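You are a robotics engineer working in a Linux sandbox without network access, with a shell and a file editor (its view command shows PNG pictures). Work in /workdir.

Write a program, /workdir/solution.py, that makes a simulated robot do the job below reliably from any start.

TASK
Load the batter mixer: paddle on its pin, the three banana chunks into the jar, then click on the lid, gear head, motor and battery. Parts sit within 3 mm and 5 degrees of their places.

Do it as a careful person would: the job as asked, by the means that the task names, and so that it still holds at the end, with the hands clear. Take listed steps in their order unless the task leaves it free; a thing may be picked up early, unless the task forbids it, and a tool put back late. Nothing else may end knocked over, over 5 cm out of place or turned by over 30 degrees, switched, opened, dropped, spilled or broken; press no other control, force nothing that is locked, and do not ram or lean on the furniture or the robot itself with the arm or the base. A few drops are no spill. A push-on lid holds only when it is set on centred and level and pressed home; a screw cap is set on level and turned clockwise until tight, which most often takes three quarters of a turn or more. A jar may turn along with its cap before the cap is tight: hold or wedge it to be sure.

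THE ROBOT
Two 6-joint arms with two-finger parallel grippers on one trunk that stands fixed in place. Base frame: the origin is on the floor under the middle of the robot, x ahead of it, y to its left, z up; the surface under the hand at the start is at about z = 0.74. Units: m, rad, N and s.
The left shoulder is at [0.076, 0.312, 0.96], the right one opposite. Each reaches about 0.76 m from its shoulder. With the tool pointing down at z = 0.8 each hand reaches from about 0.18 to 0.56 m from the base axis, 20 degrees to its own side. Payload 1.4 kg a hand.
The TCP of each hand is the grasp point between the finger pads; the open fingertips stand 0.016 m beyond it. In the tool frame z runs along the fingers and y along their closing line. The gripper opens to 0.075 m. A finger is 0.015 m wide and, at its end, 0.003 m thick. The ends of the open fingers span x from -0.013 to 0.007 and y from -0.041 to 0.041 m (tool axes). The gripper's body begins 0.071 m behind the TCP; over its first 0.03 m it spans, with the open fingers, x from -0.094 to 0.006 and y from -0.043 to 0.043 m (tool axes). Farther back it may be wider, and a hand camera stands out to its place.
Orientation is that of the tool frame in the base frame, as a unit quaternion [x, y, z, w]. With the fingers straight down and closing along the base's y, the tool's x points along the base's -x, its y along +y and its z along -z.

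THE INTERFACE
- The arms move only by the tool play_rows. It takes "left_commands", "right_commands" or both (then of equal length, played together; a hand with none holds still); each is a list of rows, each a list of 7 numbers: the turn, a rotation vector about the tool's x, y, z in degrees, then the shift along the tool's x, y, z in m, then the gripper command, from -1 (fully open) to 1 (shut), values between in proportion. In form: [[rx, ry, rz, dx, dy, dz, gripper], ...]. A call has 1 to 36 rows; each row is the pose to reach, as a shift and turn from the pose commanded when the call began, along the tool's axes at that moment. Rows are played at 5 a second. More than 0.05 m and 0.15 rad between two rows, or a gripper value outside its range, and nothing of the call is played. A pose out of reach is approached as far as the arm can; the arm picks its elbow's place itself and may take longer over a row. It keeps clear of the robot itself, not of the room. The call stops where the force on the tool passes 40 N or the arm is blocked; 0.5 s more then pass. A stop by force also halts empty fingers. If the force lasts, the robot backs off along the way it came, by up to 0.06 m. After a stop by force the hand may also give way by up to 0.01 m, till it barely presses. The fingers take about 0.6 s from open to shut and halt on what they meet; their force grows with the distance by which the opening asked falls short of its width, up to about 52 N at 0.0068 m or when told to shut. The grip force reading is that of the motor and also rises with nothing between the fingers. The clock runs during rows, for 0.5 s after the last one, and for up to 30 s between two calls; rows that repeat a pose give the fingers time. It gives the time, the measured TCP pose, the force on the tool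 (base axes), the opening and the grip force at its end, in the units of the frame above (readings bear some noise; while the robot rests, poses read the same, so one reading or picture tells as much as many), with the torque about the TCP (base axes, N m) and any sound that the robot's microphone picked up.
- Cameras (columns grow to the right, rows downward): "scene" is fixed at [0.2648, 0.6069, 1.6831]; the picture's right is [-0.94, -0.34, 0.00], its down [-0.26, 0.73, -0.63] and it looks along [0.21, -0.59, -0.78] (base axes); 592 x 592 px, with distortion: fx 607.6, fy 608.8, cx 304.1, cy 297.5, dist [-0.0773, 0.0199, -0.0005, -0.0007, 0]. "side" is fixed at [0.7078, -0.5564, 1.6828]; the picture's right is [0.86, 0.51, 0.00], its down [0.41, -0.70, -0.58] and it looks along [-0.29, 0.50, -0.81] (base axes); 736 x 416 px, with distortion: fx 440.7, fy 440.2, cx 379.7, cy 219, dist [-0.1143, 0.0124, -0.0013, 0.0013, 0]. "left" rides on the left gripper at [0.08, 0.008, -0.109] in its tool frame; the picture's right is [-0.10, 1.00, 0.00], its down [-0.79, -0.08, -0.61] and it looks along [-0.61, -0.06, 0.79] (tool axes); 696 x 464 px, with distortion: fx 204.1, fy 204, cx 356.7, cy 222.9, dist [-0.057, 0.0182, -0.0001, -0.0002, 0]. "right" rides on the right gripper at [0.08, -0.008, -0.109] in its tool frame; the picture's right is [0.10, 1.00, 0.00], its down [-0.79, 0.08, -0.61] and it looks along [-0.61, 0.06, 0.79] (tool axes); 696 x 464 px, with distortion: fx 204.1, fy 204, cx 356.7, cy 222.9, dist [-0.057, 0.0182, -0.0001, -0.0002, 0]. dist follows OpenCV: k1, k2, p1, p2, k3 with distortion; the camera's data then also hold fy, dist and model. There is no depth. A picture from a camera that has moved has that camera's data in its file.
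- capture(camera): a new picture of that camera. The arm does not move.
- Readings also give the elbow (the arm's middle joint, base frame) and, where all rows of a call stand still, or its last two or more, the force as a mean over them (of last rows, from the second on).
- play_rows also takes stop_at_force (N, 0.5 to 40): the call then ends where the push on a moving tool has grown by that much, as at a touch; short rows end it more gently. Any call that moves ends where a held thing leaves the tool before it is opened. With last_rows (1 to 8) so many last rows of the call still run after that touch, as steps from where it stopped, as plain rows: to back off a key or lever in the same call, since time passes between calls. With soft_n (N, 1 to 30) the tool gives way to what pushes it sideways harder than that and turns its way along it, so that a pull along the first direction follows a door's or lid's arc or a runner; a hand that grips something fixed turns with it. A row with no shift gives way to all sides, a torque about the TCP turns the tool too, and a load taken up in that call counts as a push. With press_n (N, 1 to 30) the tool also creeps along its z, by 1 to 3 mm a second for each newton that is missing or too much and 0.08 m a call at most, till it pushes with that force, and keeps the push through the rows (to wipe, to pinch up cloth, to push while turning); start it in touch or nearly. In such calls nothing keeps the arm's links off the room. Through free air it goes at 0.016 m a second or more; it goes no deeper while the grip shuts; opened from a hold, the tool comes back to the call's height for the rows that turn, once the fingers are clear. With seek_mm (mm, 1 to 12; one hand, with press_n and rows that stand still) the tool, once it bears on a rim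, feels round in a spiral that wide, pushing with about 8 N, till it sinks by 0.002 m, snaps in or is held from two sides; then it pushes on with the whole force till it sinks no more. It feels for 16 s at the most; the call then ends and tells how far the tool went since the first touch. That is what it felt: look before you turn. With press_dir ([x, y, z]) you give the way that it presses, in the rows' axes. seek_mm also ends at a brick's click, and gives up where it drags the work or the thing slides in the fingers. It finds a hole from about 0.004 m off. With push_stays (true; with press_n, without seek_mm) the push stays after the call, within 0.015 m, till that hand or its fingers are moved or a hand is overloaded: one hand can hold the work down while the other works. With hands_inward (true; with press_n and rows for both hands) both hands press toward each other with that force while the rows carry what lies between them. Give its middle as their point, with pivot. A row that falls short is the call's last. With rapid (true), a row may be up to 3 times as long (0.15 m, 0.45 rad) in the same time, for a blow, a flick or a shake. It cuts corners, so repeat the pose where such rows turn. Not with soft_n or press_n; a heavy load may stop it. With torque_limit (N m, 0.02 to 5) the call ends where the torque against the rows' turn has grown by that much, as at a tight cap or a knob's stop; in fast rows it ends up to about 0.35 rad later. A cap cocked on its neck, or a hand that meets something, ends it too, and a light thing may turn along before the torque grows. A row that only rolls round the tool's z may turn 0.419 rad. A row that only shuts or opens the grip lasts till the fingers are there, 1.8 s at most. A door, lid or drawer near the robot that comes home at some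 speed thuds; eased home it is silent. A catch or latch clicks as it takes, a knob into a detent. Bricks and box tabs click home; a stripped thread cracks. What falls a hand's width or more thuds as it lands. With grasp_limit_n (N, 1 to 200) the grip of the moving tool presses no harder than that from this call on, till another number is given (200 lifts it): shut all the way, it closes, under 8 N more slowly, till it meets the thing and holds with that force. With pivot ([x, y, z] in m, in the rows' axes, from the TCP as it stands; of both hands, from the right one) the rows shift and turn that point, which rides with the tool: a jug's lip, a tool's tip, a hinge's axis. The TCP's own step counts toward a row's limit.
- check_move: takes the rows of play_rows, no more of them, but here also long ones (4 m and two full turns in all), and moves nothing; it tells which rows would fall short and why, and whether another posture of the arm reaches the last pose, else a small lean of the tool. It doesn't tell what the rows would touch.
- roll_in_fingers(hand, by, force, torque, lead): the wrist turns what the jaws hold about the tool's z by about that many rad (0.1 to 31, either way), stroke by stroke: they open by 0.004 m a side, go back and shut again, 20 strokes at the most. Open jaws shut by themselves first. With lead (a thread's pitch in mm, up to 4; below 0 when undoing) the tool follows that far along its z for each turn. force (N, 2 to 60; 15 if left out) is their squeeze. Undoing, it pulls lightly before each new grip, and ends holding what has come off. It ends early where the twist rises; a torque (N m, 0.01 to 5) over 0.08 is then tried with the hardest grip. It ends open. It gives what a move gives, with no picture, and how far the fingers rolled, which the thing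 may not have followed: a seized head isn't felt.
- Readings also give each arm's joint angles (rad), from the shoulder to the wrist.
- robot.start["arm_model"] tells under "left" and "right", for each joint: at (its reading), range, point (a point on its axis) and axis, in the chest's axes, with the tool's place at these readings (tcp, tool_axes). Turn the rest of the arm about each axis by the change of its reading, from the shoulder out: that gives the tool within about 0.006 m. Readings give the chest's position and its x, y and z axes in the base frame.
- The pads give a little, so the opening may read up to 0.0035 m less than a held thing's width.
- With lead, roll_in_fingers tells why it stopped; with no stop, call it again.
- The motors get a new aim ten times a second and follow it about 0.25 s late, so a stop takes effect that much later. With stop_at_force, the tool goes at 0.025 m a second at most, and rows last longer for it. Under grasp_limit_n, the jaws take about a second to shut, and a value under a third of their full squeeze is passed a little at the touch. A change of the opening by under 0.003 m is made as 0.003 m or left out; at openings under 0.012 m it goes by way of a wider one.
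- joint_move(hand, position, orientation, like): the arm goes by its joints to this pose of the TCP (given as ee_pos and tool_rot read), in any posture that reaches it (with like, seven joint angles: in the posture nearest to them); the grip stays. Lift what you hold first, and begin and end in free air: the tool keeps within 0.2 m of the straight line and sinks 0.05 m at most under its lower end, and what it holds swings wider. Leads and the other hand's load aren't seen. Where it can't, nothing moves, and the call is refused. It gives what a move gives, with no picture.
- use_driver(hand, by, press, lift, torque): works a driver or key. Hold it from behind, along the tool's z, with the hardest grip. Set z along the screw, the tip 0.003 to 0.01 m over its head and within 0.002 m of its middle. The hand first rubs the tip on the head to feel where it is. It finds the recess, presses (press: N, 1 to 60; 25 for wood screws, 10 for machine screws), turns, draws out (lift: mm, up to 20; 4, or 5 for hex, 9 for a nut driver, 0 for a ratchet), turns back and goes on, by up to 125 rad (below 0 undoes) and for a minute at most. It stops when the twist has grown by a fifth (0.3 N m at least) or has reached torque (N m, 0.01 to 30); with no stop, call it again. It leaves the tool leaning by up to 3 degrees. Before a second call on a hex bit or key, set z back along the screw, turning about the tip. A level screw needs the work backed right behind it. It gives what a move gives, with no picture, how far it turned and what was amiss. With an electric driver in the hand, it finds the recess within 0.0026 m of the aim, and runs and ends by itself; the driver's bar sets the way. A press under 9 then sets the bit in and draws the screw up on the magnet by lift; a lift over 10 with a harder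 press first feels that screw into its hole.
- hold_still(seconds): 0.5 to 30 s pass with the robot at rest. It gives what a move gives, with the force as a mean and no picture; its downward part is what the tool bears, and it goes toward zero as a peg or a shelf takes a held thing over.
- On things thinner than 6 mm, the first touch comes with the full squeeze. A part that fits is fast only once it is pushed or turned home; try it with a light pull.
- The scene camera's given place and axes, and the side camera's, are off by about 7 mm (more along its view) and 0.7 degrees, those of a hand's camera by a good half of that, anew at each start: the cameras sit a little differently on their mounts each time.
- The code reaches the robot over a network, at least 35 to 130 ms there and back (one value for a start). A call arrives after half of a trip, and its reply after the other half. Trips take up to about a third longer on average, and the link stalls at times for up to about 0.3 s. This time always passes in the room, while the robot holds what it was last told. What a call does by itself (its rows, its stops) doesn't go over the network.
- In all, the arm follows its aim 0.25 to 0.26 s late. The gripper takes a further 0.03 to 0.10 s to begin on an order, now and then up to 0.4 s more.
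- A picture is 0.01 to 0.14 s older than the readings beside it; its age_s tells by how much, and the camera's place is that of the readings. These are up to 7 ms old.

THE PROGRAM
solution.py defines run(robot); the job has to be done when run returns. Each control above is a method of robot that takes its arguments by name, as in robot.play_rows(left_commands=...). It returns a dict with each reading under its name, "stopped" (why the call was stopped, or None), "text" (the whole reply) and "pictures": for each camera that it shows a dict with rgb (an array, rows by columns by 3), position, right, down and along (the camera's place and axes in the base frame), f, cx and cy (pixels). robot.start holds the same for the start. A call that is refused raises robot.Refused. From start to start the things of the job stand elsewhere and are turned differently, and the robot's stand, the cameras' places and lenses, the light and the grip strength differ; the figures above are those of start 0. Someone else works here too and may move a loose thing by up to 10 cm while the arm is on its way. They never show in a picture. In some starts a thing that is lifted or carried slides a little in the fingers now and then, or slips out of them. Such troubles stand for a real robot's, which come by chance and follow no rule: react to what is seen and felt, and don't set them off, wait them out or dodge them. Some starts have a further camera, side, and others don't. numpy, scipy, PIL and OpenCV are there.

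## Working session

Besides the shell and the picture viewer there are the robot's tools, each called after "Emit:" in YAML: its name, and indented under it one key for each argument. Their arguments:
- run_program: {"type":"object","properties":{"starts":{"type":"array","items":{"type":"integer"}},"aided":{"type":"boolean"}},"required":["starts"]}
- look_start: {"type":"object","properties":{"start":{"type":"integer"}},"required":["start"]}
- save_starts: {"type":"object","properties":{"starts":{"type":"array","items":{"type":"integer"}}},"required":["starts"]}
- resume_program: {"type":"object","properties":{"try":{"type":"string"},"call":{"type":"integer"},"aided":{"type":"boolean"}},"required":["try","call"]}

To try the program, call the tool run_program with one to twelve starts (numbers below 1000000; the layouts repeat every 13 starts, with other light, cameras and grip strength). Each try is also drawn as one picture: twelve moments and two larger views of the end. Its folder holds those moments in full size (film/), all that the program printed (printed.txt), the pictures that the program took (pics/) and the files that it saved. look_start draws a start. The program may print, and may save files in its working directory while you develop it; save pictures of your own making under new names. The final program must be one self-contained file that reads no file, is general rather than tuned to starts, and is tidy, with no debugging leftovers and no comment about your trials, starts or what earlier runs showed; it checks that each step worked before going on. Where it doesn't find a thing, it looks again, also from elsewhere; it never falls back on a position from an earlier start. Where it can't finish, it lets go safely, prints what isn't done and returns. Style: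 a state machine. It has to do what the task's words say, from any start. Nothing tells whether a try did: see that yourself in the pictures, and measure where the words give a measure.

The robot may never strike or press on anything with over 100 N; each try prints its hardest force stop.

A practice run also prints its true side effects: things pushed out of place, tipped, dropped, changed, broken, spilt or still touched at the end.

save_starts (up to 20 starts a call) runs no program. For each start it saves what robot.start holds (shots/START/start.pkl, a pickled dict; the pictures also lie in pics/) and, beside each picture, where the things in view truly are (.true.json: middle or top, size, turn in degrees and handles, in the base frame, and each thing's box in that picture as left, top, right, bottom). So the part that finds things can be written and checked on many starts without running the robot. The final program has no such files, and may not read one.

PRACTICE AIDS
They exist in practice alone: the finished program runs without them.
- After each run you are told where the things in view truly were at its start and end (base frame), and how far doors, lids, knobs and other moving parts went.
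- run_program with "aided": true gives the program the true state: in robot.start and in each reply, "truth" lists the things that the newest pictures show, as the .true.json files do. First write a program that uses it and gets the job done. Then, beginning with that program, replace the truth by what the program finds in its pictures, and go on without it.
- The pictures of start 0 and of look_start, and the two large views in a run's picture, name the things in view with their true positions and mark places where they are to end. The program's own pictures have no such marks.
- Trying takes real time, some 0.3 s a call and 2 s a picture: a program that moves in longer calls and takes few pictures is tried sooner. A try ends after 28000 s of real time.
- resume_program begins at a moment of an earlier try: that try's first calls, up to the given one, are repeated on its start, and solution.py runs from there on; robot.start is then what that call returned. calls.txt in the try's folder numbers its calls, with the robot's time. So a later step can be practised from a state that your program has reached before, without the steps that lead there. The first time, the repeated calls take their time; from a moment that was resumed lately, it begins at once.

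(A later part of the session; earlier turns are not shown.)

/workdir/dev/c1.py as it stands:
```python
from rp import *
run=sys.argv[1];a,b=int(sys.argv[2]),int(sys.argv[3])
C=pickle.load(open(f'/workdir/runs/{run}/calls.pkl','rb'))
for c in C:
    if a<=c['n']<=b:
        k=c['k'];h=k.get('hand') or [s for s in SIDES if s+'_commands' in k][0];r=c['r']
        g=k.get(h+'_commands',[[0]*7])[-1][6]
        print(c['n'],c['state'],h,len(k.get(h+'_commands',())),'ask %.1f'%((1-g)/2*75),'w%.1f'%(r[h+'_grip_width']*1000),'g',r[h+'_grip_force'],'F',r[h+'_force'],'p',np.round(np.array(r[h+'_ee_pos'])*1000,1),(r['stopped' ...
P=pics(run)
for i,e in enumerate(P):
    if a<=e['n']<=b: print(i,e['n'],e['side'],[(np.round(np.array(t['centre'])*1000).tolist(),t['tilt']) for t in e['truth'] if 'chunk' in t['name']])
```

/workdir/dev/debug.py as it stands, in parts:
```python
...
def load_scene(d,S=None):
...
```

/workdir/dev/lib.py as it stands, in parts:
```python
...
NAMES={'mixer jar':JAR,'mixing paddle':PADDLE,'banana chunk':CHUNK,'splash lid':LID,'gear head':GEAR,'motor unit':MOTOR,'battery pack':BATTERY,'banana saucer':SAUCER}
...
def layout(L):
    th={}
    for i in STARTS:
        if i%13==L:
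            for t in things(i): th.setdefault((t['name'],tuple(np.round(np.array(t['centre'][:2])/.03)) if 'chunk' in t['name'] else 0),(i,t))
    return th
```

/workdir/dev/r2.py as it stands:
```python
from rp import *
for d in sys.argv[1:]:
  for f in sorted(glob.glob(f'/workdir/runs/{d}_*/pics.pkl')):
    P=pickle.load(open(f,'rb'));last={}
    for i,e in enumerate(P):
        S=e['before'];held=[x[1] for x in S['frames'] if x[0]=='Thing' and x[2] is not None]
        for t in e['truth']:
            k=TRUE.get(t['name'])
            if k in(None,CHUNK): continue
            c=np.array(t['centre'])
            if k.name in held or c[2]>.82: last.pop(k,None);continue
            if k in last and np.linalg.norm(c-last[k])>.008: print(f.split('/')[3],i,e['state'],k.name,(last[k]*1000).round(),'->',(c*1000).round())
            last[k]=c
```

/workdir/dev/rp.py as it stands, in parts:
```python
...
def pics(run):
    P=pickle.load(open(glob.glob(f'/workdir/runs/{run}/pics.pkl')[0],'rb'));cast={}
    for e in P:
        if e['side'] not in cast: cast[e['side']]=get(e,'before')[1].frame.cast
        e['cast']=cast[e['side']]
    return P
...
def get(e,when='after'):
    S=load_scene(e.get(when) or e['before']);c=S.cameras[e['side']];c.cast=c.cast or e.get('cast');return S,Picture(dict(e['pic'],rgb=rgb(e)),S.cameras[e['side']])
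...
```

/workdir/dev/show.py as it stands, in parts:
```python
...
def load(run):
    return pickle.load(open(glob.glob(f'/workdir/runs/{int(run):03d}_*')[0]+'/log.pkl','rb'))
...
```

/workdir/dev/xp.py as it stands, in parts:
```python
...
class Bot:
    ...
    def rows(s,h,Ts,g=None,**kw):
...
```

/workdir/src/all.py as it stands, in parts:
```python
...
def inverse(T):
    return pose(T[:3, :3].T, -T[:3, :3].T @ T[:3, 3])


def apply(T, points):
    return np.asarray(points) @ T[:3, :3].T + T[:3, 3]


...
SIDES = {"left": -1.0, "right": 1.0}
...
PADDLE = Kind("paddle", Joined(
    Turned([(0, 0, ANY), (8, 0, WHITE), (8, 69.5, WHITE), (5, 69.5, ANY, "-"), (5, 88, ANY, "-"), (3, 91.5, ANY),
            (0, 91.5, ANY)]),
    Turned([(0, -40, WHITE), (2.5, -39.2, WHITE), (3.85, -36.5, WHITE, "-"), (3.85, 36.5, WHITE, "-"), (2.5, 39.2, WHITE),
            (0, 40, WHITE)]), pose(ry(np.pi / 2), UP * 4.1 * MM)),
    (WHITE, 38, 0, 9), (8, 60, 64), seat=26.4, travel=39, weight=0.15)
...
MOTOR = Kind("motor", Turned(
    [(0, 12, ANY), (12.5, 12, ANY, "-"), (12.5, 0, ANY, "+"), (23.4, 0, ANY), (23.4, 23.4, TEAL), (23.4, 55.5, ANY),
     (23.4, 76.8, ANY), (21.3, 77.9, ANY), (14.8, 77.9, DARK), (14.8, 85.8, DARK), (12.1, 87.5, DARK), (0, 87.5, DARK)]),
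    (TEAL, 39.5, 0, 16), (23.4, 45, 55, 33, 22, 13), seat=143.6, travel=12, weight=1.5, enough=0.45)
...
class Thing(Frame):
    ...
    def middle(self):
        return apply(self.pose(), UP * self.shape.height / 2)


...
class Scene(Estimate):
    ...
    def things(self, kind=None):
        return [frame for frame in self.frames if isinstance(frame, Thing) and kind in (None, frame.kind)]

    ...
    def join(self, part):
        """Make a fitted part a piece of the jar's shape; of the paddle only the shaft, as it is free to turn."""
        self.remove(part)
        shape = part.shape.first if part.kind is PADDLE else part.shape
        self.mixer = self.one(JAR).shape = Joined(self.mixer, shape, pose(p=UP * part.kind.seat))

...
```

View /tmp/s.png

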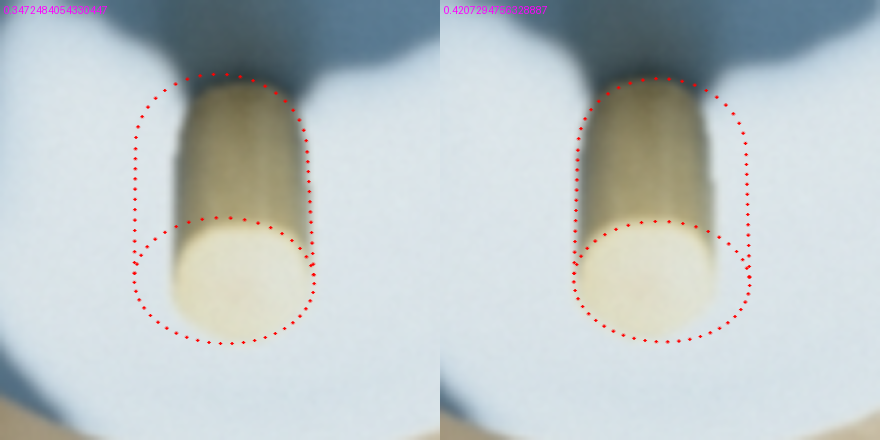

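```bash
cd /workdir/dev; sed -n 140,365p ../src/p5_plan.py
```

```text
        if clear(start, goal):
            return [goal]
        shuffle = np.random.default_rng(0).normal
        for moves in (DETOURS, *(DETOURS * shuffle(1, 0.3, DETOURS.shape) + shuffle(0, 0.2, DETOURS.shape) for _ in range(4))):
            pairs = sorted(itertools.product(detours(start, moves), detours(goal, moves)),
                           key=lambda pair: abs(pair[0] - start).sum() + abs(pair[1] - goal).sum())
            for a, b in pairs[1:]:
                if clear(a, b):
                    return [a, b, goal]
        return None


def access(scene, side, tools):
    """A check of tool poses by their index: whether the arm can get there as things stand now."""
    room, start = Room(scene, side, scene.widths[side]), scene.tools[side].true_joints()
    return lambda i: room.toll(start, tools[i])


def stand_off(tools):
    """Where the hand looks from before it reaches for a thing."""
    return shifted(tools, 22 * MM * UP - 55 * MM * tools[..., :3, 2])


def lift_height(kind):
    return 50 * MM if kind is PADDLE else 35 * MM


def picking(tools, kind):
    return np.stack([tools, (tools + stand_off(tools)) / 2, stand_off(tools), lifted(tools, lift_height(kind))], axis=-3)


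def clear_height(kind):
    """How far over its seat a part is well clear of the jar and of what is on it."""
    return JAR.shape.height - kind.seat + ABOVE / 2 if kind is PADDLE else kind.travel + ABOVE


def seating(tools, kind):
    return np.stack([tools, lifted(tools, clear_height(kind))], axis=-3)


def grasps(kind):
    """Tool poses in a thing's frame, closing across its axis, each with how little it is liked."""
    options = [(pose(leaning(0, lean * DEG), UP * height) @ pose(p=-UP * short * MM),
                0.15 * rank + 0.06 * short + 0.15 * ((abs(lean) - 40) / 30) ** 2)
               for lean in range(-75, 151, 5)
               for rank, height in enumerate(kind.grip_heights) for short in (0, 5, 10)]
    return np.array([grasp for grasp, _ in options]), np.array([cost for _, cost in options])


def fit_to_press(grasp, leeway):
    """Whether the tool leans so that it can press the thing home and its camera can watch."""
    return abs(np.arctan2(-grasp[2, 0], -grasp[2, 2]) - 47.5 * DEG) < 27.5 * DEG + leeway and abs(grasp[2, 1]) < 0.1


class Planner:
    """Finds how to hold a thing so that it can be fitted, if need be after setting it down another way."""

    def __init__(self, scene, thing):
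        self.scene, self.thing, self.kind = scene, thing, thing.kind
        self.grasps, self.liking = grasps(self.kind)
        self.rooms = {side: Room(scene, side, self.kind.opening, [thing], [PARKED[OTHER[side]]], scene.things(JAR))
                      for side in SIDES}
        self.seat = scene.one(JAR).pose() @ pose(p=UP * self.kind.seat)
        self.fitting = {side: np.array([self.fitting_cost(side, grasp) for grasp in self.grasps]) for side in SIDES}
        self.stages = None

    def fitting_cost(self, side, grasp):
        if self.kind is CHUNK:
            return 0.0 if np.isfinite(self.rooms[side].rough_cost(self.over_jar(side)[:, None])).any() else np.inf
        if not fit_to_press(grasp, 1 * DEG):
            return np.inf
        return 2 * self.rooms[side].choose(seating(self.seat @ SPINS @ grasp, self.kind), tries=3)[0]

    def over_jar(self, side):
        place = apply(self.seat, UP * (JAR.shape.height + 50 * MM))
        return np.array([pose(leaning(bearing(side, place), tilt * DEG), place) for tilt in (30, 50, 65)])

    def staging_places(self):
        """Free poses on the board or before it, each with what it costs to go on from there."""
        if self.stages is None:
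            turns = [rz(angle) @ ry(90 * DEG) @ rz(90 * DEG) for angle in np.arange(12) * 30 * DEG] * (self.kind is not LID)
            turns += [np.eye(3)] * (self.kind is not PADDLE)
            others = [thing for thing in self.scene.things() if thing is not self.thing]
            spots = [spot for spot in apply(self.scene.board, STAGING_SPOTS)
                     if all(np.hypot(*(spot - other.middle())[:2]) > other.shape.radius + 0.08 for other in others)]
            skin = self.kind.shape.skin
            places = np.array([pose(R, spot - R[:, 2] * self.kind.shape.height / 2 * [1, 1, 0] - UP * (skin @ R[2]).min())
                               for spot in spots for R in turns])
            onward = np.full(len(places), np.inf)
            for side in SIDES:
                total = self.liking + self.fitting[side]
                for i in np.argsort(total)[:min(12, np.isfinite(total).sum())]:
                    onward = np.minimum(onward, total[i] + self.staging_costs(side, places, self.grasps[i]).min(axis=1))
            onward += ROLLING_COST * (places[:, 2, 2] < 0.5)
            self.stages = places[np.isfinite(onward)], onward[np.isfinite(onward)]
        return self.stages

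    def staging_costs(self, side, places, grasp):
        return self.rooms[side].rough_cost(picking(places[:, None] @ SPINS @ grasp, self.kind)[:, :, ::2])

    def holds(self):
        """Tool poses round the thing as it rests, with each one's grasp and how far it is off square."""
        T = self.thing.pose()
        lying = abs(T[2, 2]) < 0.5
        if lying:
            T = T @ pose(rz(np.arctan2(T[2, 1], T[2, 0])))
        tools, grasp = (T @ SPINS @ self.grasps[:, None]).reshape(-1, 4, 4), np.repeat(np.arange(len(self.grasps)), len(SPINS))
        keep = (tools[:, 2, 2] < -0.2) & (abs(tools[:, 2, 1]) < 0.55)
        skews = np.repeat([0, -10, 10, -20, 20, -27, 27] if lying else [0], keep.sum())
        tools, grasp = np.resize(tools[keep], (len(skews), 4, 4)), np.resize(grasp[keep], len(skews))
        for skew in set(skews):
            tools[skews == skew, :3, :3] = rz(skew * DEG) @ tools[skews == skew, :3, :3]
        return tools, grasp, abs(skews)

    def pick(self, hand=None, like=None):
        """The cheapest way to take the thing up, or None; if given, with that hand and turned much like that pose."""
        (tools, grasp, skews), options = self.holds(), []
        if hand:
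            alike = np.einsum("nij,ij->n", tools[:, :3, :3], like[:3, :3]) > 1 + 2 * np.cos(13 * DEG)
            tools, grasp, skews = tools[alike], grasp[alike], skews[alike]
        ways = picking(tools, self.kind)
        for staged, side in itertools.product((False, True), [hand] if hand else SIDES):
            if staged and (any(each.cost < STAGING_COST for each in options) or not len(self.staging_places()[0])):
                break
            opening = OPENING if staged and self.kind.grip_radius > 20 * MM else self.kind.opening
            room = Room(self.scene, side, opening, others=[PARKED[OTHER[side]]], close=[self.thing])
            checks = [] if hand else [lambda i: room.toll(PARKED[side], ways[i, 2])]
            if staged:
                (places, onward), known = self.staging_places(), {}

                def later(i):
                    if grasp[i] not in known:
                        known[grasp[i]] = (self.staging_costs(side, places, self.grasps[grasp[i]]).min(axis=1) + onward).min()
                    return known[grasp[i]] - onward.min()

                costs = STAGING_COST + onward.min() + self.liking[grasp] + 0.04 * skews
                cost, index = room.choose(ways, costs, [later, *checks], 1500)
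            else:
                costs = np.where(skews, np.inf, (self.liking + self.fitting[side])[grasp])
                cost, index = room.choose(ways, costs, checks, 600)
            if index is not None:
                options.append(Pick(cost, side, inverse(self.thing.pose()) @ tools[index], opening, staged))
        return min(options, key=lambda each: each.cost, default=None)

    def seat_pose(self, side):
        """The pose of the tool with the held thing on its seat, or None if this hold will not do."""
        grasp = inverse(self.thing.local)
        ways = seating(self.seat @ SPINS @ grasp, self.kind)
        cost, index = self.rooms[side].choose(ways, checks=[access(self.scene, side, ways[:, -1])])
        return ways[index, 0] if cost < 6 and fit_to_press(grasp, 10 * DEG) else None

    def stage_pose(self, side):
        """The pose of the tool with the held thing set down for a better grasp, or None."""
        places, onward = self.staging_places()
        if not len(places):
            return None
        places = places[:, None] @ SPINS
        lowest = (places[..., 2, :3] @ self.kind.shape.skin.T).min(axis=2)
        places, rise = places.reshape(-1, 4, 4), (lowest[:, :1] - lowest).ravel()
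        ways = picking(lifted(places, rise[:, None]) @ inverse(self.thing.local), self.kind)
        costs = np.repeat(onward, len(SPINS)) + rise / (10 * MM)
        index = self.rooms[side].choose(ways, costs, [access(self.scene, side, ways[:, -1])])[1]
        return None if index is None else ways[index, 0]


def jar_shift(scene, thing, cost):
    """A small shift of the jar on the board that makes a thing much cheaper to take up, or None."""
    jar = scene.one(JAR)
    start, away, best = jar.local, unit((jar.middle() - thing.middle()) * [1, 1, 0]), None
    for angle in (0, 30, -30, 60, -60, 90, -90):
        shift = rz(angle * DEG) @ away * JAR_SHIFT
        jar.local = shifted(start, shift)
        gaps = [np.hypot(*(jar.middle() - other.middle())[:2]) - other.shape.radius for other in scene.things() if other is not jar]
        if scene.over_board(jar.middle()) > 42 * MM and min(gaps) > JAR.shape.radius + 15 * MM:
            pick = Planner(scene, thing).pick()
            if pick and pick.cost < min(cost, CRAMPED):
                cost, best = pick.cost, shift
    jar.local = start
    return best


def drop_pose(scene, side, chunk, taken):
    """A low tool pose from which a chunk falls into the jar away from the paddle and from earlier chunks."""
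    jar, room = scene.one(JAR).pose(), Room(scene, side, 2 * CHUNK.grip_radius + 6 * MM, close=scene.things(JAR))
    in_hand, heading = apply(chunk.local, UP * CHUNK.shape.height / 2), bearing(side, jar[:3, 3])
    tools, costs = [], []
    for around, depth, swing, tilt in itertools.product(range(0, 360, 20), (30, 20, 10, 0), (-30, 0, 30), range(15, 70, 10)):
        spot = rz(around * DEG) @ [29 * MM, 0, JAR.shape.height - depth * MM]
        R = leaning(heading + swing * DEG, tilt * DEG)
        tools.append(pose(R, apply(jar, spot) - R @ in_hand))
        costs.append(0.025 * (30 - depth) + sum(3 * max(0, 1 - np.hypot(*(spot - each)[:2]) / (40 * MM)) for each in taken))
    tools = np.array(tools)
    ways = np.stack([lifted(tools, height * MM) for height in (0, 20, 65)], axis=1)
    index = room.choose(ways, np.array(costs), [access(scene, side, ways[:, -1])], 500)[1]
    return None if index is None else tools[index]


def vantage(scene, side, target, others, across, best_dip):
    """Joint angles from which a hand's camera sees a place from near by, clear of some postures of the other arm.

    It looks as nearly as it can at right angles to the direction `across`, and down by `best_dip` degrees.
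    """
    room, mount = Room(scene, side, OPENING, others=others), inverse(camera_mount(side))
    screens = [(block, inverse(T)) for block, T in arm_blocks(OTHER[side], others[0], 50 * MM)]
    ring = target + 20 * MM * SPINS[::6, :3, 0]
    cameras, costs = [], []
    for heading, dip, distance, aside in itertools.product(np.arange(-130, 131, 10) * DEG, (14, 26, 40),
                                                           (0.16, 0.19, 0.22, 0.26, 0.31), (-32, -16, 0, 16, 32)):
        sight = rz(heading) @ ry(dip * DEG)[:, 0]
        R = rz(heading + aside * DEG) @ ry((70 + dip) * DEG) @ rz(90 * DEG)
        cameras.append(pose(R, target - sight * distance))
        skew = max(abs(np.cross(unit(across * [1, 1, 0]), rz(heading)[:, 0])[2]), 0.1)
        costs.append(8 * distance / skew + 0.012 * abs(dip - best_dip) + 0.003 * abs(aside))

    def hidden(i):
        eye = cameras[i][:3, 3]
        return 2 * np.any([block.hides(apply(back, ring), apply(back, eye)) for block, back in screens], axis=0).mean()

    tools = np.array(cameras) @ mount
    index = room.choose(tools[:, None], np.array(costs), [hidden, access(scene, side, tools)], 600)[1]
    return None if index is None else solve_joints(side, tools[index])
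```

```bash
cd /workdir/dev; OMP_NUM_THREADS=1 python3 - <<'E'
from rp import *
np.set_printoptions(precision=0)
P=pics('034_start21')
for i in(3,14,15,20,21,33):
    S=load_scene(P[i]['after']);print(i,[(t.kind.name,apply(inverse(S.board),t.middle())*1000) for t in S.things() if t.kind in(MOTOR,PADDLE)])
for L in range(13):
    th=layout(L);b=[t for (n,_),(i,t) in th.items() if 'board' in n]
    if b: print(L,[(n[:5],round((t['centre'][0]-b[0]['centre'][0])*1000)) for (n,_),(i,t) in th.items() if n in NAMES and 'chunk' not in n or 'leaf' in n or 'instr' in n])
E
OMP_NUM_THREADS=1 python3 r2.py 030 031 032 033 034
```

```text
3 [('paddle', array([-37., 185.,  46.])), ('motor', array([223., -84.,  10.]))]
14 [('motor', array([228., -81.,  10.])), ('paddle', array([137.,  84.,  46.]))]
15 [('motor', array([200., -98.,  10.]))]
20 [('motor', array([198., -97.,  10.])), ('paddle', array([149.,  25.,   3.]))]
21 [('motor', array([ 231., -138.,   10.]))]
33 [('motor', array([ 232., -139.,   10.])), ('paddle', array([119.,  78.,   5.]))]
0 [('mixer', 3), ('mixin', -32), ('splas', -53), ('gear ', -64), ('motor', 118), ('batte', -57), ('banan', -17)]
1 [('mixer', 21), ('mixin', -27), ('splas', -59), ('gear ', -29), ('motor', 73), ('batte', 72), ('banan', -10)]
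2 [('mixer', 39), ('mixin', -34), ('splas', 63), ('gear ', -80), ('motor', 46), ('batte', 42), ('banan', -21)]
4 [('mixer', 48), ('mixin', -31), ('splas', -72), ('gear ', -75), ('motor', 105), ('batte', 92), ('banan', -16)]
6 [('mixer', -42), ('mixin', -30), ('splas', 1), ('gear ', -75), ('motor', 95), ('batte', 1), ('banan', -15)]
9 [('mixer', -4), ('mixin', -25), ('splas', -62), ('gear ', 97), ('motor', -8), ('batte', 55), ('banan', -7)]
10 [('mixer', 3), ('mixin', -22), ('splas', -47), ('gear ', 96), ('motor', -23), ('batte', -27), ('banan', -3)]
11 [('mixer', 60), ('mixin', -38), ('splas', -49), ('gear ', 56), ('motor', 52), ('batte', -55), ('banan', -29)]
12 [('mixer', 29), ('mixin', -27), ('splas', -80), ('gear ', 56), ('motor', 86), ('batte', 28), ('banan', -11)]
030_start4 50 approach gear head [ 443. -394.  776.] -> [ 508. -362.  776.]
030_start4 81 grasp motor [ 278. -185.  764.] -> [ 244. -127.  764.]
030_start4 90 grasp motor [ 244. -127.  764.] -> [ 208. -167.  763.]
033_start11 55 approach gear head [ 578. -389.  776.] -> [ 606. -448.  776.]
034_start15 100 approach battery [ 570. -439.  772.] -> [ 607. -364.  772.]
034_start16 86 approach motor [528. -68. 777.] -> [ 545. -119.  778.]
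034_start19 70 make_room jar [528.  62. 804.] -> [500.  30. 804.]
034_start25 41 grasp lid [ 431. -260.  771.] -> [ 468. -212.  771.]
034_start25 73 grasp motor [ 597. -125.  778.] -> [ 605. -117.  777.]
034_start32 76 make_room jar [528.  63. 804.] -> [503.  34. 804.]
```

```bash
cd /workdir/dev; OMP_NUM_THREADS=1 python3 c1.py 034_start32 50 66 | cut -c1-90 | head -20; cat > ../solution.py <<'E'
def run(robot):
    import random
    random.seed(1)
    def to(w,n=1):
        r=robot.play_rows(left_commands=[[0,0,0,0,0,0,1-2*w/75]]*n)
        return round(r['left_grip_width']*1000,1),r['left_grip_force']
    w,g=to(36);rows=[]
    for rep in range(3):
      for travel in (3,4,5,6):
        for want in (27.8,27.2,26.8,26.4):
          for off in (0.2,0.45):
            w,g=to(want+travel+(0 if travel>3 else .4))
            n=round(w-want);aim=w-n
            a=to(aim+off);rows.append((n,round(aim,1),off,a))
    for n in sorted({r[0] for r in rows}):
        for off in (0.2,0.45): print(n,off,' '.join('%.1f>%.1f:%.1f'%(r[1],*r[3]) for r in sorted(rows) if r[0]==n and r[2]==off))
E
```

```text
51 grasp left 12 ask 48.0 w47.8 g 0.1 F [-5.3, -1.2, 2.1] p [533.1 349.4 787.7] 
52 grasp left 2 ask 48.0 w47.8 g 0.0 F [-0.3, -0.3, -0.4] p [532.1 349.2 787.9] 
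54 grasp left 4 ask 48.0 w47.8 g 0.2 F [-6.1, -1.1, 1.8] p [535.9 349.6 786.5] 
56 grasp left 1 ask 32.0 w31.8 g 0.1 F [-6.5, -1.0, 2.3] p [536.1 349.6 786.9] 
57 grasp left 1 ask 27.2 w27.5 g 3.1 F [-5.2, -0.3, 1.7] p [536.2 349.6 787. ] 
58 grasp left 7 ask 27.2 w27.5 g 2.9 F [-0.6, -0.1, -4.2] p [534.5 349.  816.7] 
60 drop left 25 ask 27.2 w27.5 g 3.1 F [-6.6, 2.6, -1.7] p [504.2  66.8 903.4] 
63 drop left 6 ask 27.2 w27.5 g 2.8 F [0.6, 0.0, 2.5] p [503.5  65.2 873.5] 
64 drop left 2 ask 27.2 w27.5 g 3.1 F [0.9, -0.7, 0.1] p [503.3  65.4 874.1] 
65 drop left 2 ask 27.2 w27.5 g 2.9 F [1.6, -1.5, 1.1] p [503.2  64.9 873.8] 
66 drop left 2 ask 27.2 w27.5 g 3.1 F [-2.2, 1.2, -0.7] p [501.2  65.5 873.9] 
17 50 left [([540.0, 406.0, 772.0], 0), ([535.0, 347.0, 772.0], 0), ([589.0, 372.0, 772.0]
18 53 left [([540.0, 406.0, 772.0], 0), ([535.0, 347.0, 772.0], 0), ([589.0, 372.0, 772.0]
19 55 left [([540.0, 406.0, 772.0], 0), ([535.0, 347.0, 772.0], 0), ([589.0, 372.0, 772.0]
20 59 left [([540.0, 406.0, 772.0], 0), ([532.0, 347.0, 801.0], 1), ([589.0, 372.0, 772.0]
21 61 left [([540.0, 406.0, 772.0], 0), ([502.0, 73.0, 892.0], 25), ([589.0, 372.0, 772.0]
22 62 right [([540.0, 406.0, 772.0], 0), ([502.0, 73.0, 892.0], 25), ([589.0, 372.0, 772.0
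```

Emit:
resume_program:
  try: "034_start32"
  call: 55
  aided: true

```text
start 32: the program ran to its end; ended at 283 s after 193 calls; force stops 0; side effects: banana chunk broken; picture: runs/035_start32/film.png
truly, at the start (base frame, m): mixer jar middle [0.528, 0.062, 0.804], turned -162.0 degrees; mixing paddle middle [0.54, 0.25, 0.8], turned -15.0 degrees; banana chunk middle [0.54, 0.406, 0.772], turned -90.0 degrees; banana chunk middle [0.535, 0.347, 0.772], turned -40.0 degrees; banana chunk middle [0.589, 0.372, 0.772], turned 10.0 degrees; splash lid middle [0.571, -0.191, 0.771], turned -69.0 degrees; gear head middle [0.495, -0.346, 0.776], turned -90.0 degrees; motor unit middle [0.665, 0.045, 0.777], turned 9.0 degrees; battery pack middle [0.571, -0.351, 0.772], turned -1.0 degrees; banana saucer middle [0.555, 0.375, 0.76], turned -90.0 degrees
truly, at the end (base frame, m): mixer jar middle [0.528, 0.062, 0.804], turned -162.0 degrees; mixing paddle middle [0.528, 0.062, 0.827], turned -39.0 degrees; banana chunk middle [0.54, 0.406, 0.772], turned -90.0 degrees; banana chunk middle [0.535, 0.347, 0.772], turned -40.0 degrees; banana chunk middle [0.589, 0.372, 0.772], turned 10.0 degrees; splash lid middle [0.571, -0.191, 0.771], turned -69.0 degrees; gear head middle [0.495, -0.346, 0.776], turned -90.0 degrees; motor unit middle [0.664, 0.048, 0.777], turned 98.0 degrees; battery pack middle [0.571, -0.351, 0.772], turned -1.0 degrees; banana saucer middle [0.555, 0.375, 0.76], turned -90.0 degrees; mixer board middle [0.57, 0.05, 0.762], turned -90.0 degrees; mixer leaflet middle [0.826, 0.064, 0.873], turned -90.0 degrees
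3 0.2 27.2>27.2:0.0 27.2>27.2:0.1 27.2>27.2:0.1 27.7>28.3:0.1 28.2>28.3:0.0 28.2>28.3:0.2
3 0.45 26.3>26.2:0.1 27.2>27.2:0.0 27.2>27.2:0.0 27.2>27.2:0.0 27.2>27.2:0.1 27.2>27.2:0.1 27.2>27.2:0.1 28.2>28.3:0.1 28.2>28.3:0.1 28.2>28.3:0.1
4 0.2 26.2>26.2:0.0 26.2>26.2:0.0 26.2>26.2:0.0 26.2>26.2:0.0 26.2>26.2:0.1 26.2>26.2:0.1 27.2>27.2:0.0 27.2>27.2:0.0 27.2>27.2:0.1 27.2>27.2:0.1 27.2>27.2:0.1 27.2>27.2:0.1 27.2>27.2:0.1 27.2>27.2:0.2 27.2>27.2:0.2 28.3>28.3:0.0 28.3>28.3:0.1 28.3>28.3:0.1 28.3>28.3:0.1
4 0.45 26.2>26.2:0.0 26.2>26.2:0.0 26.2>26.2:0.0 26.2>26.2:0.1 26.2>26.2:0.1 27.2>27.2:0.0 27.2>27.2:0.0 27.2>27.2:0.1 27.2>27.2:0.1 27.2>27.2:0.1 27.2>27.2:0.1 28.3>28.3:0.0 28.3>28.3:0.1 28.3>28.3:0.1 28.3>28.3:0.1
5 0.2 26.2>26.2:0.0 26.2>26.2:0.1 26.2>26.2:0.1 27.3>27.2:0.0 27.3>27.2:0.0 27.3>27.2:0.0 27.3>27.2:0.0 27.3>27.2:0.0 27.3>27.2:0.1 27.3>27.2:0.1 27.3>27.2:0.1 28.3>28.3:0.0 28.3>28.3:0.1
5 0.45 26.2>26.2:0.0 26.2>26.2:0.0 26.2>26.2:0.2 27.3>27.2:0.0 27.3>27.2:0.0 27.3>27.2:0.0 27.3>27.2:0.1 27.3>27.2:0.1 27.3>27.2:0.1 27.3>27.2:0.1 27.3>27.2:0.1 28.3>28.3:0.0 28.3>28.3:0.0
6 0.2 26.3>26.2:0.0 26.3>26.2:0.1 26.3>26.2:0.1 27.3>27.2:0.0 27.3>27.2:0.0 27.3>27.2:0.2 27.3>27.2:0.2 28.3>28.3:0.0 28.3>28.3:0.1 28.3>28.3:0.3
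6 0.45 26.3>26.2:0.0 26.3>26.2:0.1 26.3>27.2:0.0 27.3>27.2:0.1 27.3>27.2:0.1 27.3>27.2:0.1 27.3>27.2:0.1 28.3>28.3:0.0 28.3>28.3:0.0 28.3>28.3:0.1
```

```bash
cd /workdir; cat > solution.py <<'E'
def run(robot):
    def to(w,n=1):
        r=robot.play_rows(left_commands=[[0,0,0,0,0,0,1-2*w/75]]*n)
        return round(r['left_grip_width']*1000,1),r['left_grip_force']
    out=[]
    for travel in (5,4,6,5,4,3):
        for want in (27.8,27.2,26.8):
            w,g=to(want+travel+(0 if travel>3 else .4))
            n=round(w-want);aim=w-n
            a=to(aim+.45);out.append('%d %.1f>%.1f:%.1f'%(n,aim,*a))
    print(' | '.join(out))
E
```

```text
(no output)
```

Emit:
resume_program:
  try: "034_start32"
  call: 55

```text
start 32: the program ran to its end; ended at 123 s after 36 calls; force stops 0; side effects: banana chunk broken; picture: runs/036_start32/film.png
truly, at the start (base frame, m): mixer jar middle [0.528, 0.062, 0.804], turned -162.0 degrees; mixing paddle middle [0.54, 0.25, 0.8], turned -15.0 degrees; banana chunk middle [0.54, 0.406, 0.772], turned -90.0 degrees; banana chunk middle [0.535, 0.347, 0.772], turned -40.0 degrees; banana chunk middle [0.589, 0.372, 0.772], turned 10.0 degrees; splash lid middle [0.571, -0.191, 0.771], turned -69.0 degrees; gear head middle [0.495, -0.346, 0.776], turned -90.0 degrees; motor unit middle [0.665, 0.045, 0.777], turned 9.0 degrees; battery pack middle [0.571, -0.351, 0.772], turned -1.0 degrees; banana saucer middle [0.555, 0.375, 0.76], turned -90.0 degrees
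truly, at the end (base frame, m): mixer jar middle [0.528, 0.062, 0.804], turned -162.0 degrees; mixing paddle middle [0.528, 0.062, 0.827], turned -39.0 degrees; banana chunk middle [0.54, 0.406, 0.772], turned -90.0 degrees; banana chunk middle [0.536, 0.347, 0.772], turned -40.0 degrees; banana chunk middle [0.589, 0.372, 0.772], turned 10.0 degrees; splash lid middle [0.571, -0.191, 0.771], turned -69.0 degrees; gear head middle [0.495, -0.346, 0.776], turned -90.0 degrees; motor unit middle [0.664, 0.048, 0.777], turned 98.0 degrees; battery pack middle [0.571, -0.351, 0.772], turned -1.0 degrees; banana saucer middle [0.555, 0.375, 0.76], turned -90.0 degrees; mixer board middle [0.57, 0.05, 0.762], turned -90.0 degrees; mixer leaflet middle [0.826, 0.064, 0.873], turned -90.0 degrees
5 27.8>27.0:5.2 | 5 26.8>27.5:2.6 | 5 26.5>27.2:3.5 | 4 28.3>29.3:0.0 | 5 27.3>26.7:4.9 | 4 26.7>27.5:3.5 | 6 27.5>26.7:5.5 | 6 26.8>27.5:2.8 | 6 26.5>26.7:5.7 | 5 27.8>26.7:5.0 | 5 26.8>27.5:2.7 | 5 26.5>27.2:3.9 | 4 28.3>29.3:0.1 | 5 27.3>26.7:6.0 | 4 26.7>27.2:3.0 | 4 27.5>26.7:5.6 | 4 26.7>27.5:3.1 | 4 26.5>26.7:0.0
```

```bash
cd /workdir/dev; cat > g2.py <<'E'
from rp import *
np.set_printoptions(precision=3)
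D=[]
for f in sorted(glob.glob('/workdir/runs/03[0-4]_*/calls.pkl')):
    C=pickle.load(open(f,'rb'));last={}
    for c,b in zip(C[1:],C[:-1]):
        k=c['k'];h=k.get('hand') or [s for s in SIDES if s+'_commands' in k][0];r=c['r']
        if h+'_commands' not in k: continue
        ask=(1-k[h+'_commands'][-1][6])/2*75
        if abs(ask-last.get(h,ask))>.01 and 5<ask<74: D.append((f.split('/')[3],b['r'][h+'_grip_width']*1000,b['r'][h+'_grip_force'],ask,r[h+'_grip_width']*1000,r[h+'_grip_force']))
        last[h]=ask
A=np.array([d[1:] for d in D]);free=(A[:,1]<.35)&(A[:,4]<.35)&(abs(A[:,0]-A[:,2])>3);F=A[free];print(len(F))
for s in np.arange(.98,1.08,.005):
    n=np.round((F[:,2]-F[:,0])/s);e=F[:,3]-F[:,0]-n*s;print(round(s,3),round(np.mean(abs(e)<.26),2),end='; ')
print()
m=np.sort(abs(F[:,3]-F[:,0]));print(np.unique(m.round(1)))
print(np.unique(A[:,3][(A[:,3]>25)&(A[:,3]<33)].round(1)))
P=A[(A[:,2]<28.5)&(A[:,0]<34)&(A[:,0]>A[:,2])]
for w,_,ask,pos,g in P[np.argsort(P[:,0]-P[:,2]+P[:,2]*1e-3)]: print('%.1f:%.1f>%.1f:%.1f'%(w-ask,ask,pos,g),end=' ')
E
OMP_NUM_THREADS=1 python3 g2.py
```

```text
275
0.98 0.49; 0.985 0.56; 0.99 0.67; 0.995 0.84; 1.0 0.96; 1.005 0.89; 1.01 0.7; 1.015 0.56; 1.02 0.43; 1.025 0.37; 1.03 0.34; 1.035 0.19; 1.04 0.15; 1.045 0.18; 1.05 0.33; 1.055 0.33; 1.06 0.43; 1.065 0.41; 1.07 0.55; 1.075 0.57; 1.08 0.66; 
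[ 2.9  3.   4.   4.8  4.9  5.   5.1  5.9  7.8  7.9  8.   8.1  8.2 10.8 11.1 11.2 11.3 11.7 11.8 11.9 12.  12.1 12.2 14.8 14.9 15.  15.1 15.2 15.8 15.9 16.  16.1 16.2
 16.3 21.  23.9 24.  24.1 24.2 26.9 27.  27.1 38.9 39.  39.1 39.2]
[25.8 25.9 26.  26.1 26.2 26.3 26.4 26.5 26.6 26.7 26.8 26.9 27.  27.2 27.3 27.4 27.5 27.6 27.7 27.8 27.9 28.1 30.  30.5 30.7 30.8 31.1 31.2 31.3 31.4 31.5 31.6 31.7
 31.8 31.9 32.  32.1 32.2 32.3 32.4 32.5 32.6]
3.6:27.9>27.9:1.9 4.6:25.9>25.8:1.6 4.6:26.1>26.4:2.9 4.6:26.2>26.3:2.8 4.6:26.2>26.3:3.1 4.6:26.2>26.3:3.0 4.6:26.5>26.9:3.3 4.6:26.5>26.5:2.3 4.6:26.6>26.6:2.3 4.6:26.6>26.7:2.9 4.6:26.6>26.8:3.9 4.6:26.6>26.6:2.4 4.6:26.7>26.7:2.4 4.6:26.7>26.7:2.3 4.6:26.7>27.0:3.2 4.6:26.7>26.7:2.9 4.6:26.7>26.7:1.6 4.6:26.8>27.0:2.5 4.6:26.8>26.9:2.9 4.6:26.8>26.9:2.3 4.6:26.8>26.9:3.0 4.6:26.8>26.9:2.8 4.6:26.9>26.8:1.4 4.6:27.0>26.6:0.8 4.6:27.0>27.3:3.7 4.6:27.0>27.3:2.8 4.6:27.0>27.3:2.8 4.6:27.0>27.3:3.6 4.6:27.0>27.3:2.7 4.6:27.0>26.4:6.7 4.6:27.1>27.5:3.4 4.6:27.1>27.4:3.8 4.6:27.1>27.2:2.7 4.6:27.1>27.3:3.7 4.6:27.1>27.3:3.3 4.6:27.1>27.2:3.2 4.6:27.1>27.5:3.4 4.6:27.2>27.4:2.2 4.6:27.2>27.2:2.0 4.6:27.2>27.2:2.7 4.6:27.2>27.5:3.1 4.6:27.2>27.4:2.7 4.6:27.3>27.3:2.4 4.6:27.3>27.2:1.0 4.6:27.3>27.2:1.9 4.6:27.3>26.4:6.2 4.6:27.3>27.4:2.5 4.6:27.3>27.4:3.5 4.6:27.3>27.4:3.0 4.6:27.3>27.4:3.1 4.6:27.3>27.3:2.0 4.6:27.3>27.3:3.5 4.6:27.3>27.3:1.3 4.6:27.3>27.3:1.0 4.6:27.3>27.4:3.0 4.6:27.3>26.5:5.5 4.6:27.3>27.3:2.3 4.6:27.3>25.9:5.3 4.6:27.3>27.4:2.4 4.6:27.4>27.2:1.6 4.6:27.4>26.5:5.9 4.6:27.4>27.4:2.7 4.6:27.4>27.4:2.6 4.6:27.4>27.6:2.1 4.6:27.4>27.2:1.5 4.6:27.4>27.4:1.7 4.6:27.4>27.4:2.4 4.6:27.5>28.1:0.0 4.6:27.5>26.5:6.0 4.6:27.5>27.4:2.3 4.6:27.6>27.4:1.8 4.6:27.6>27.3:0.9 4.6:27.6>27.4:2.6 4.6:27.6>27.6:0.5 4.6:27.6>27.8:1.2 4.6:27.6>27.7:3.0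 4.6:27.6>27.3:0.3 4.6:27.6>27.6:2.5 4.6:27.6>27.6:1.5 4.6:27.7>27.7:2.9 4.6:27.7>27.7:1.7 4.6:27.7>27.5:1.6 4.6:27.7>27.5:1.3 4.6:27.7>27.5:2.1 4.6:27.8>26.5:5.8 4.6:27.8>27.8:2.4 5.6:24.4>24.1:7.7 5.6:25.8>26.3:5.6 5.6:26.3>26.4:7.4 5.6:26.9>27.2:3.5 5.6:26.9>26.4:7.2 5.6:26.9>26.4:7.5 5.6:26.9>26.3:6.3 5.6:26.9>27.0:3.4 5.6:26.9>26.6:6.3 5.6:26.9>26.1:6.3 5.6:26.9>26.6:0.0 5.6:26.9>26.8:1.5 5.6:26.9>27.2:4.0 5.6:26.9>26.9:1.9 5.6:26.9>26.2:5.9 5.6:26.9>26.5:6.5 5.6:26.9>26.0:6.7 5.6:27.0>26.6:5.8 
```

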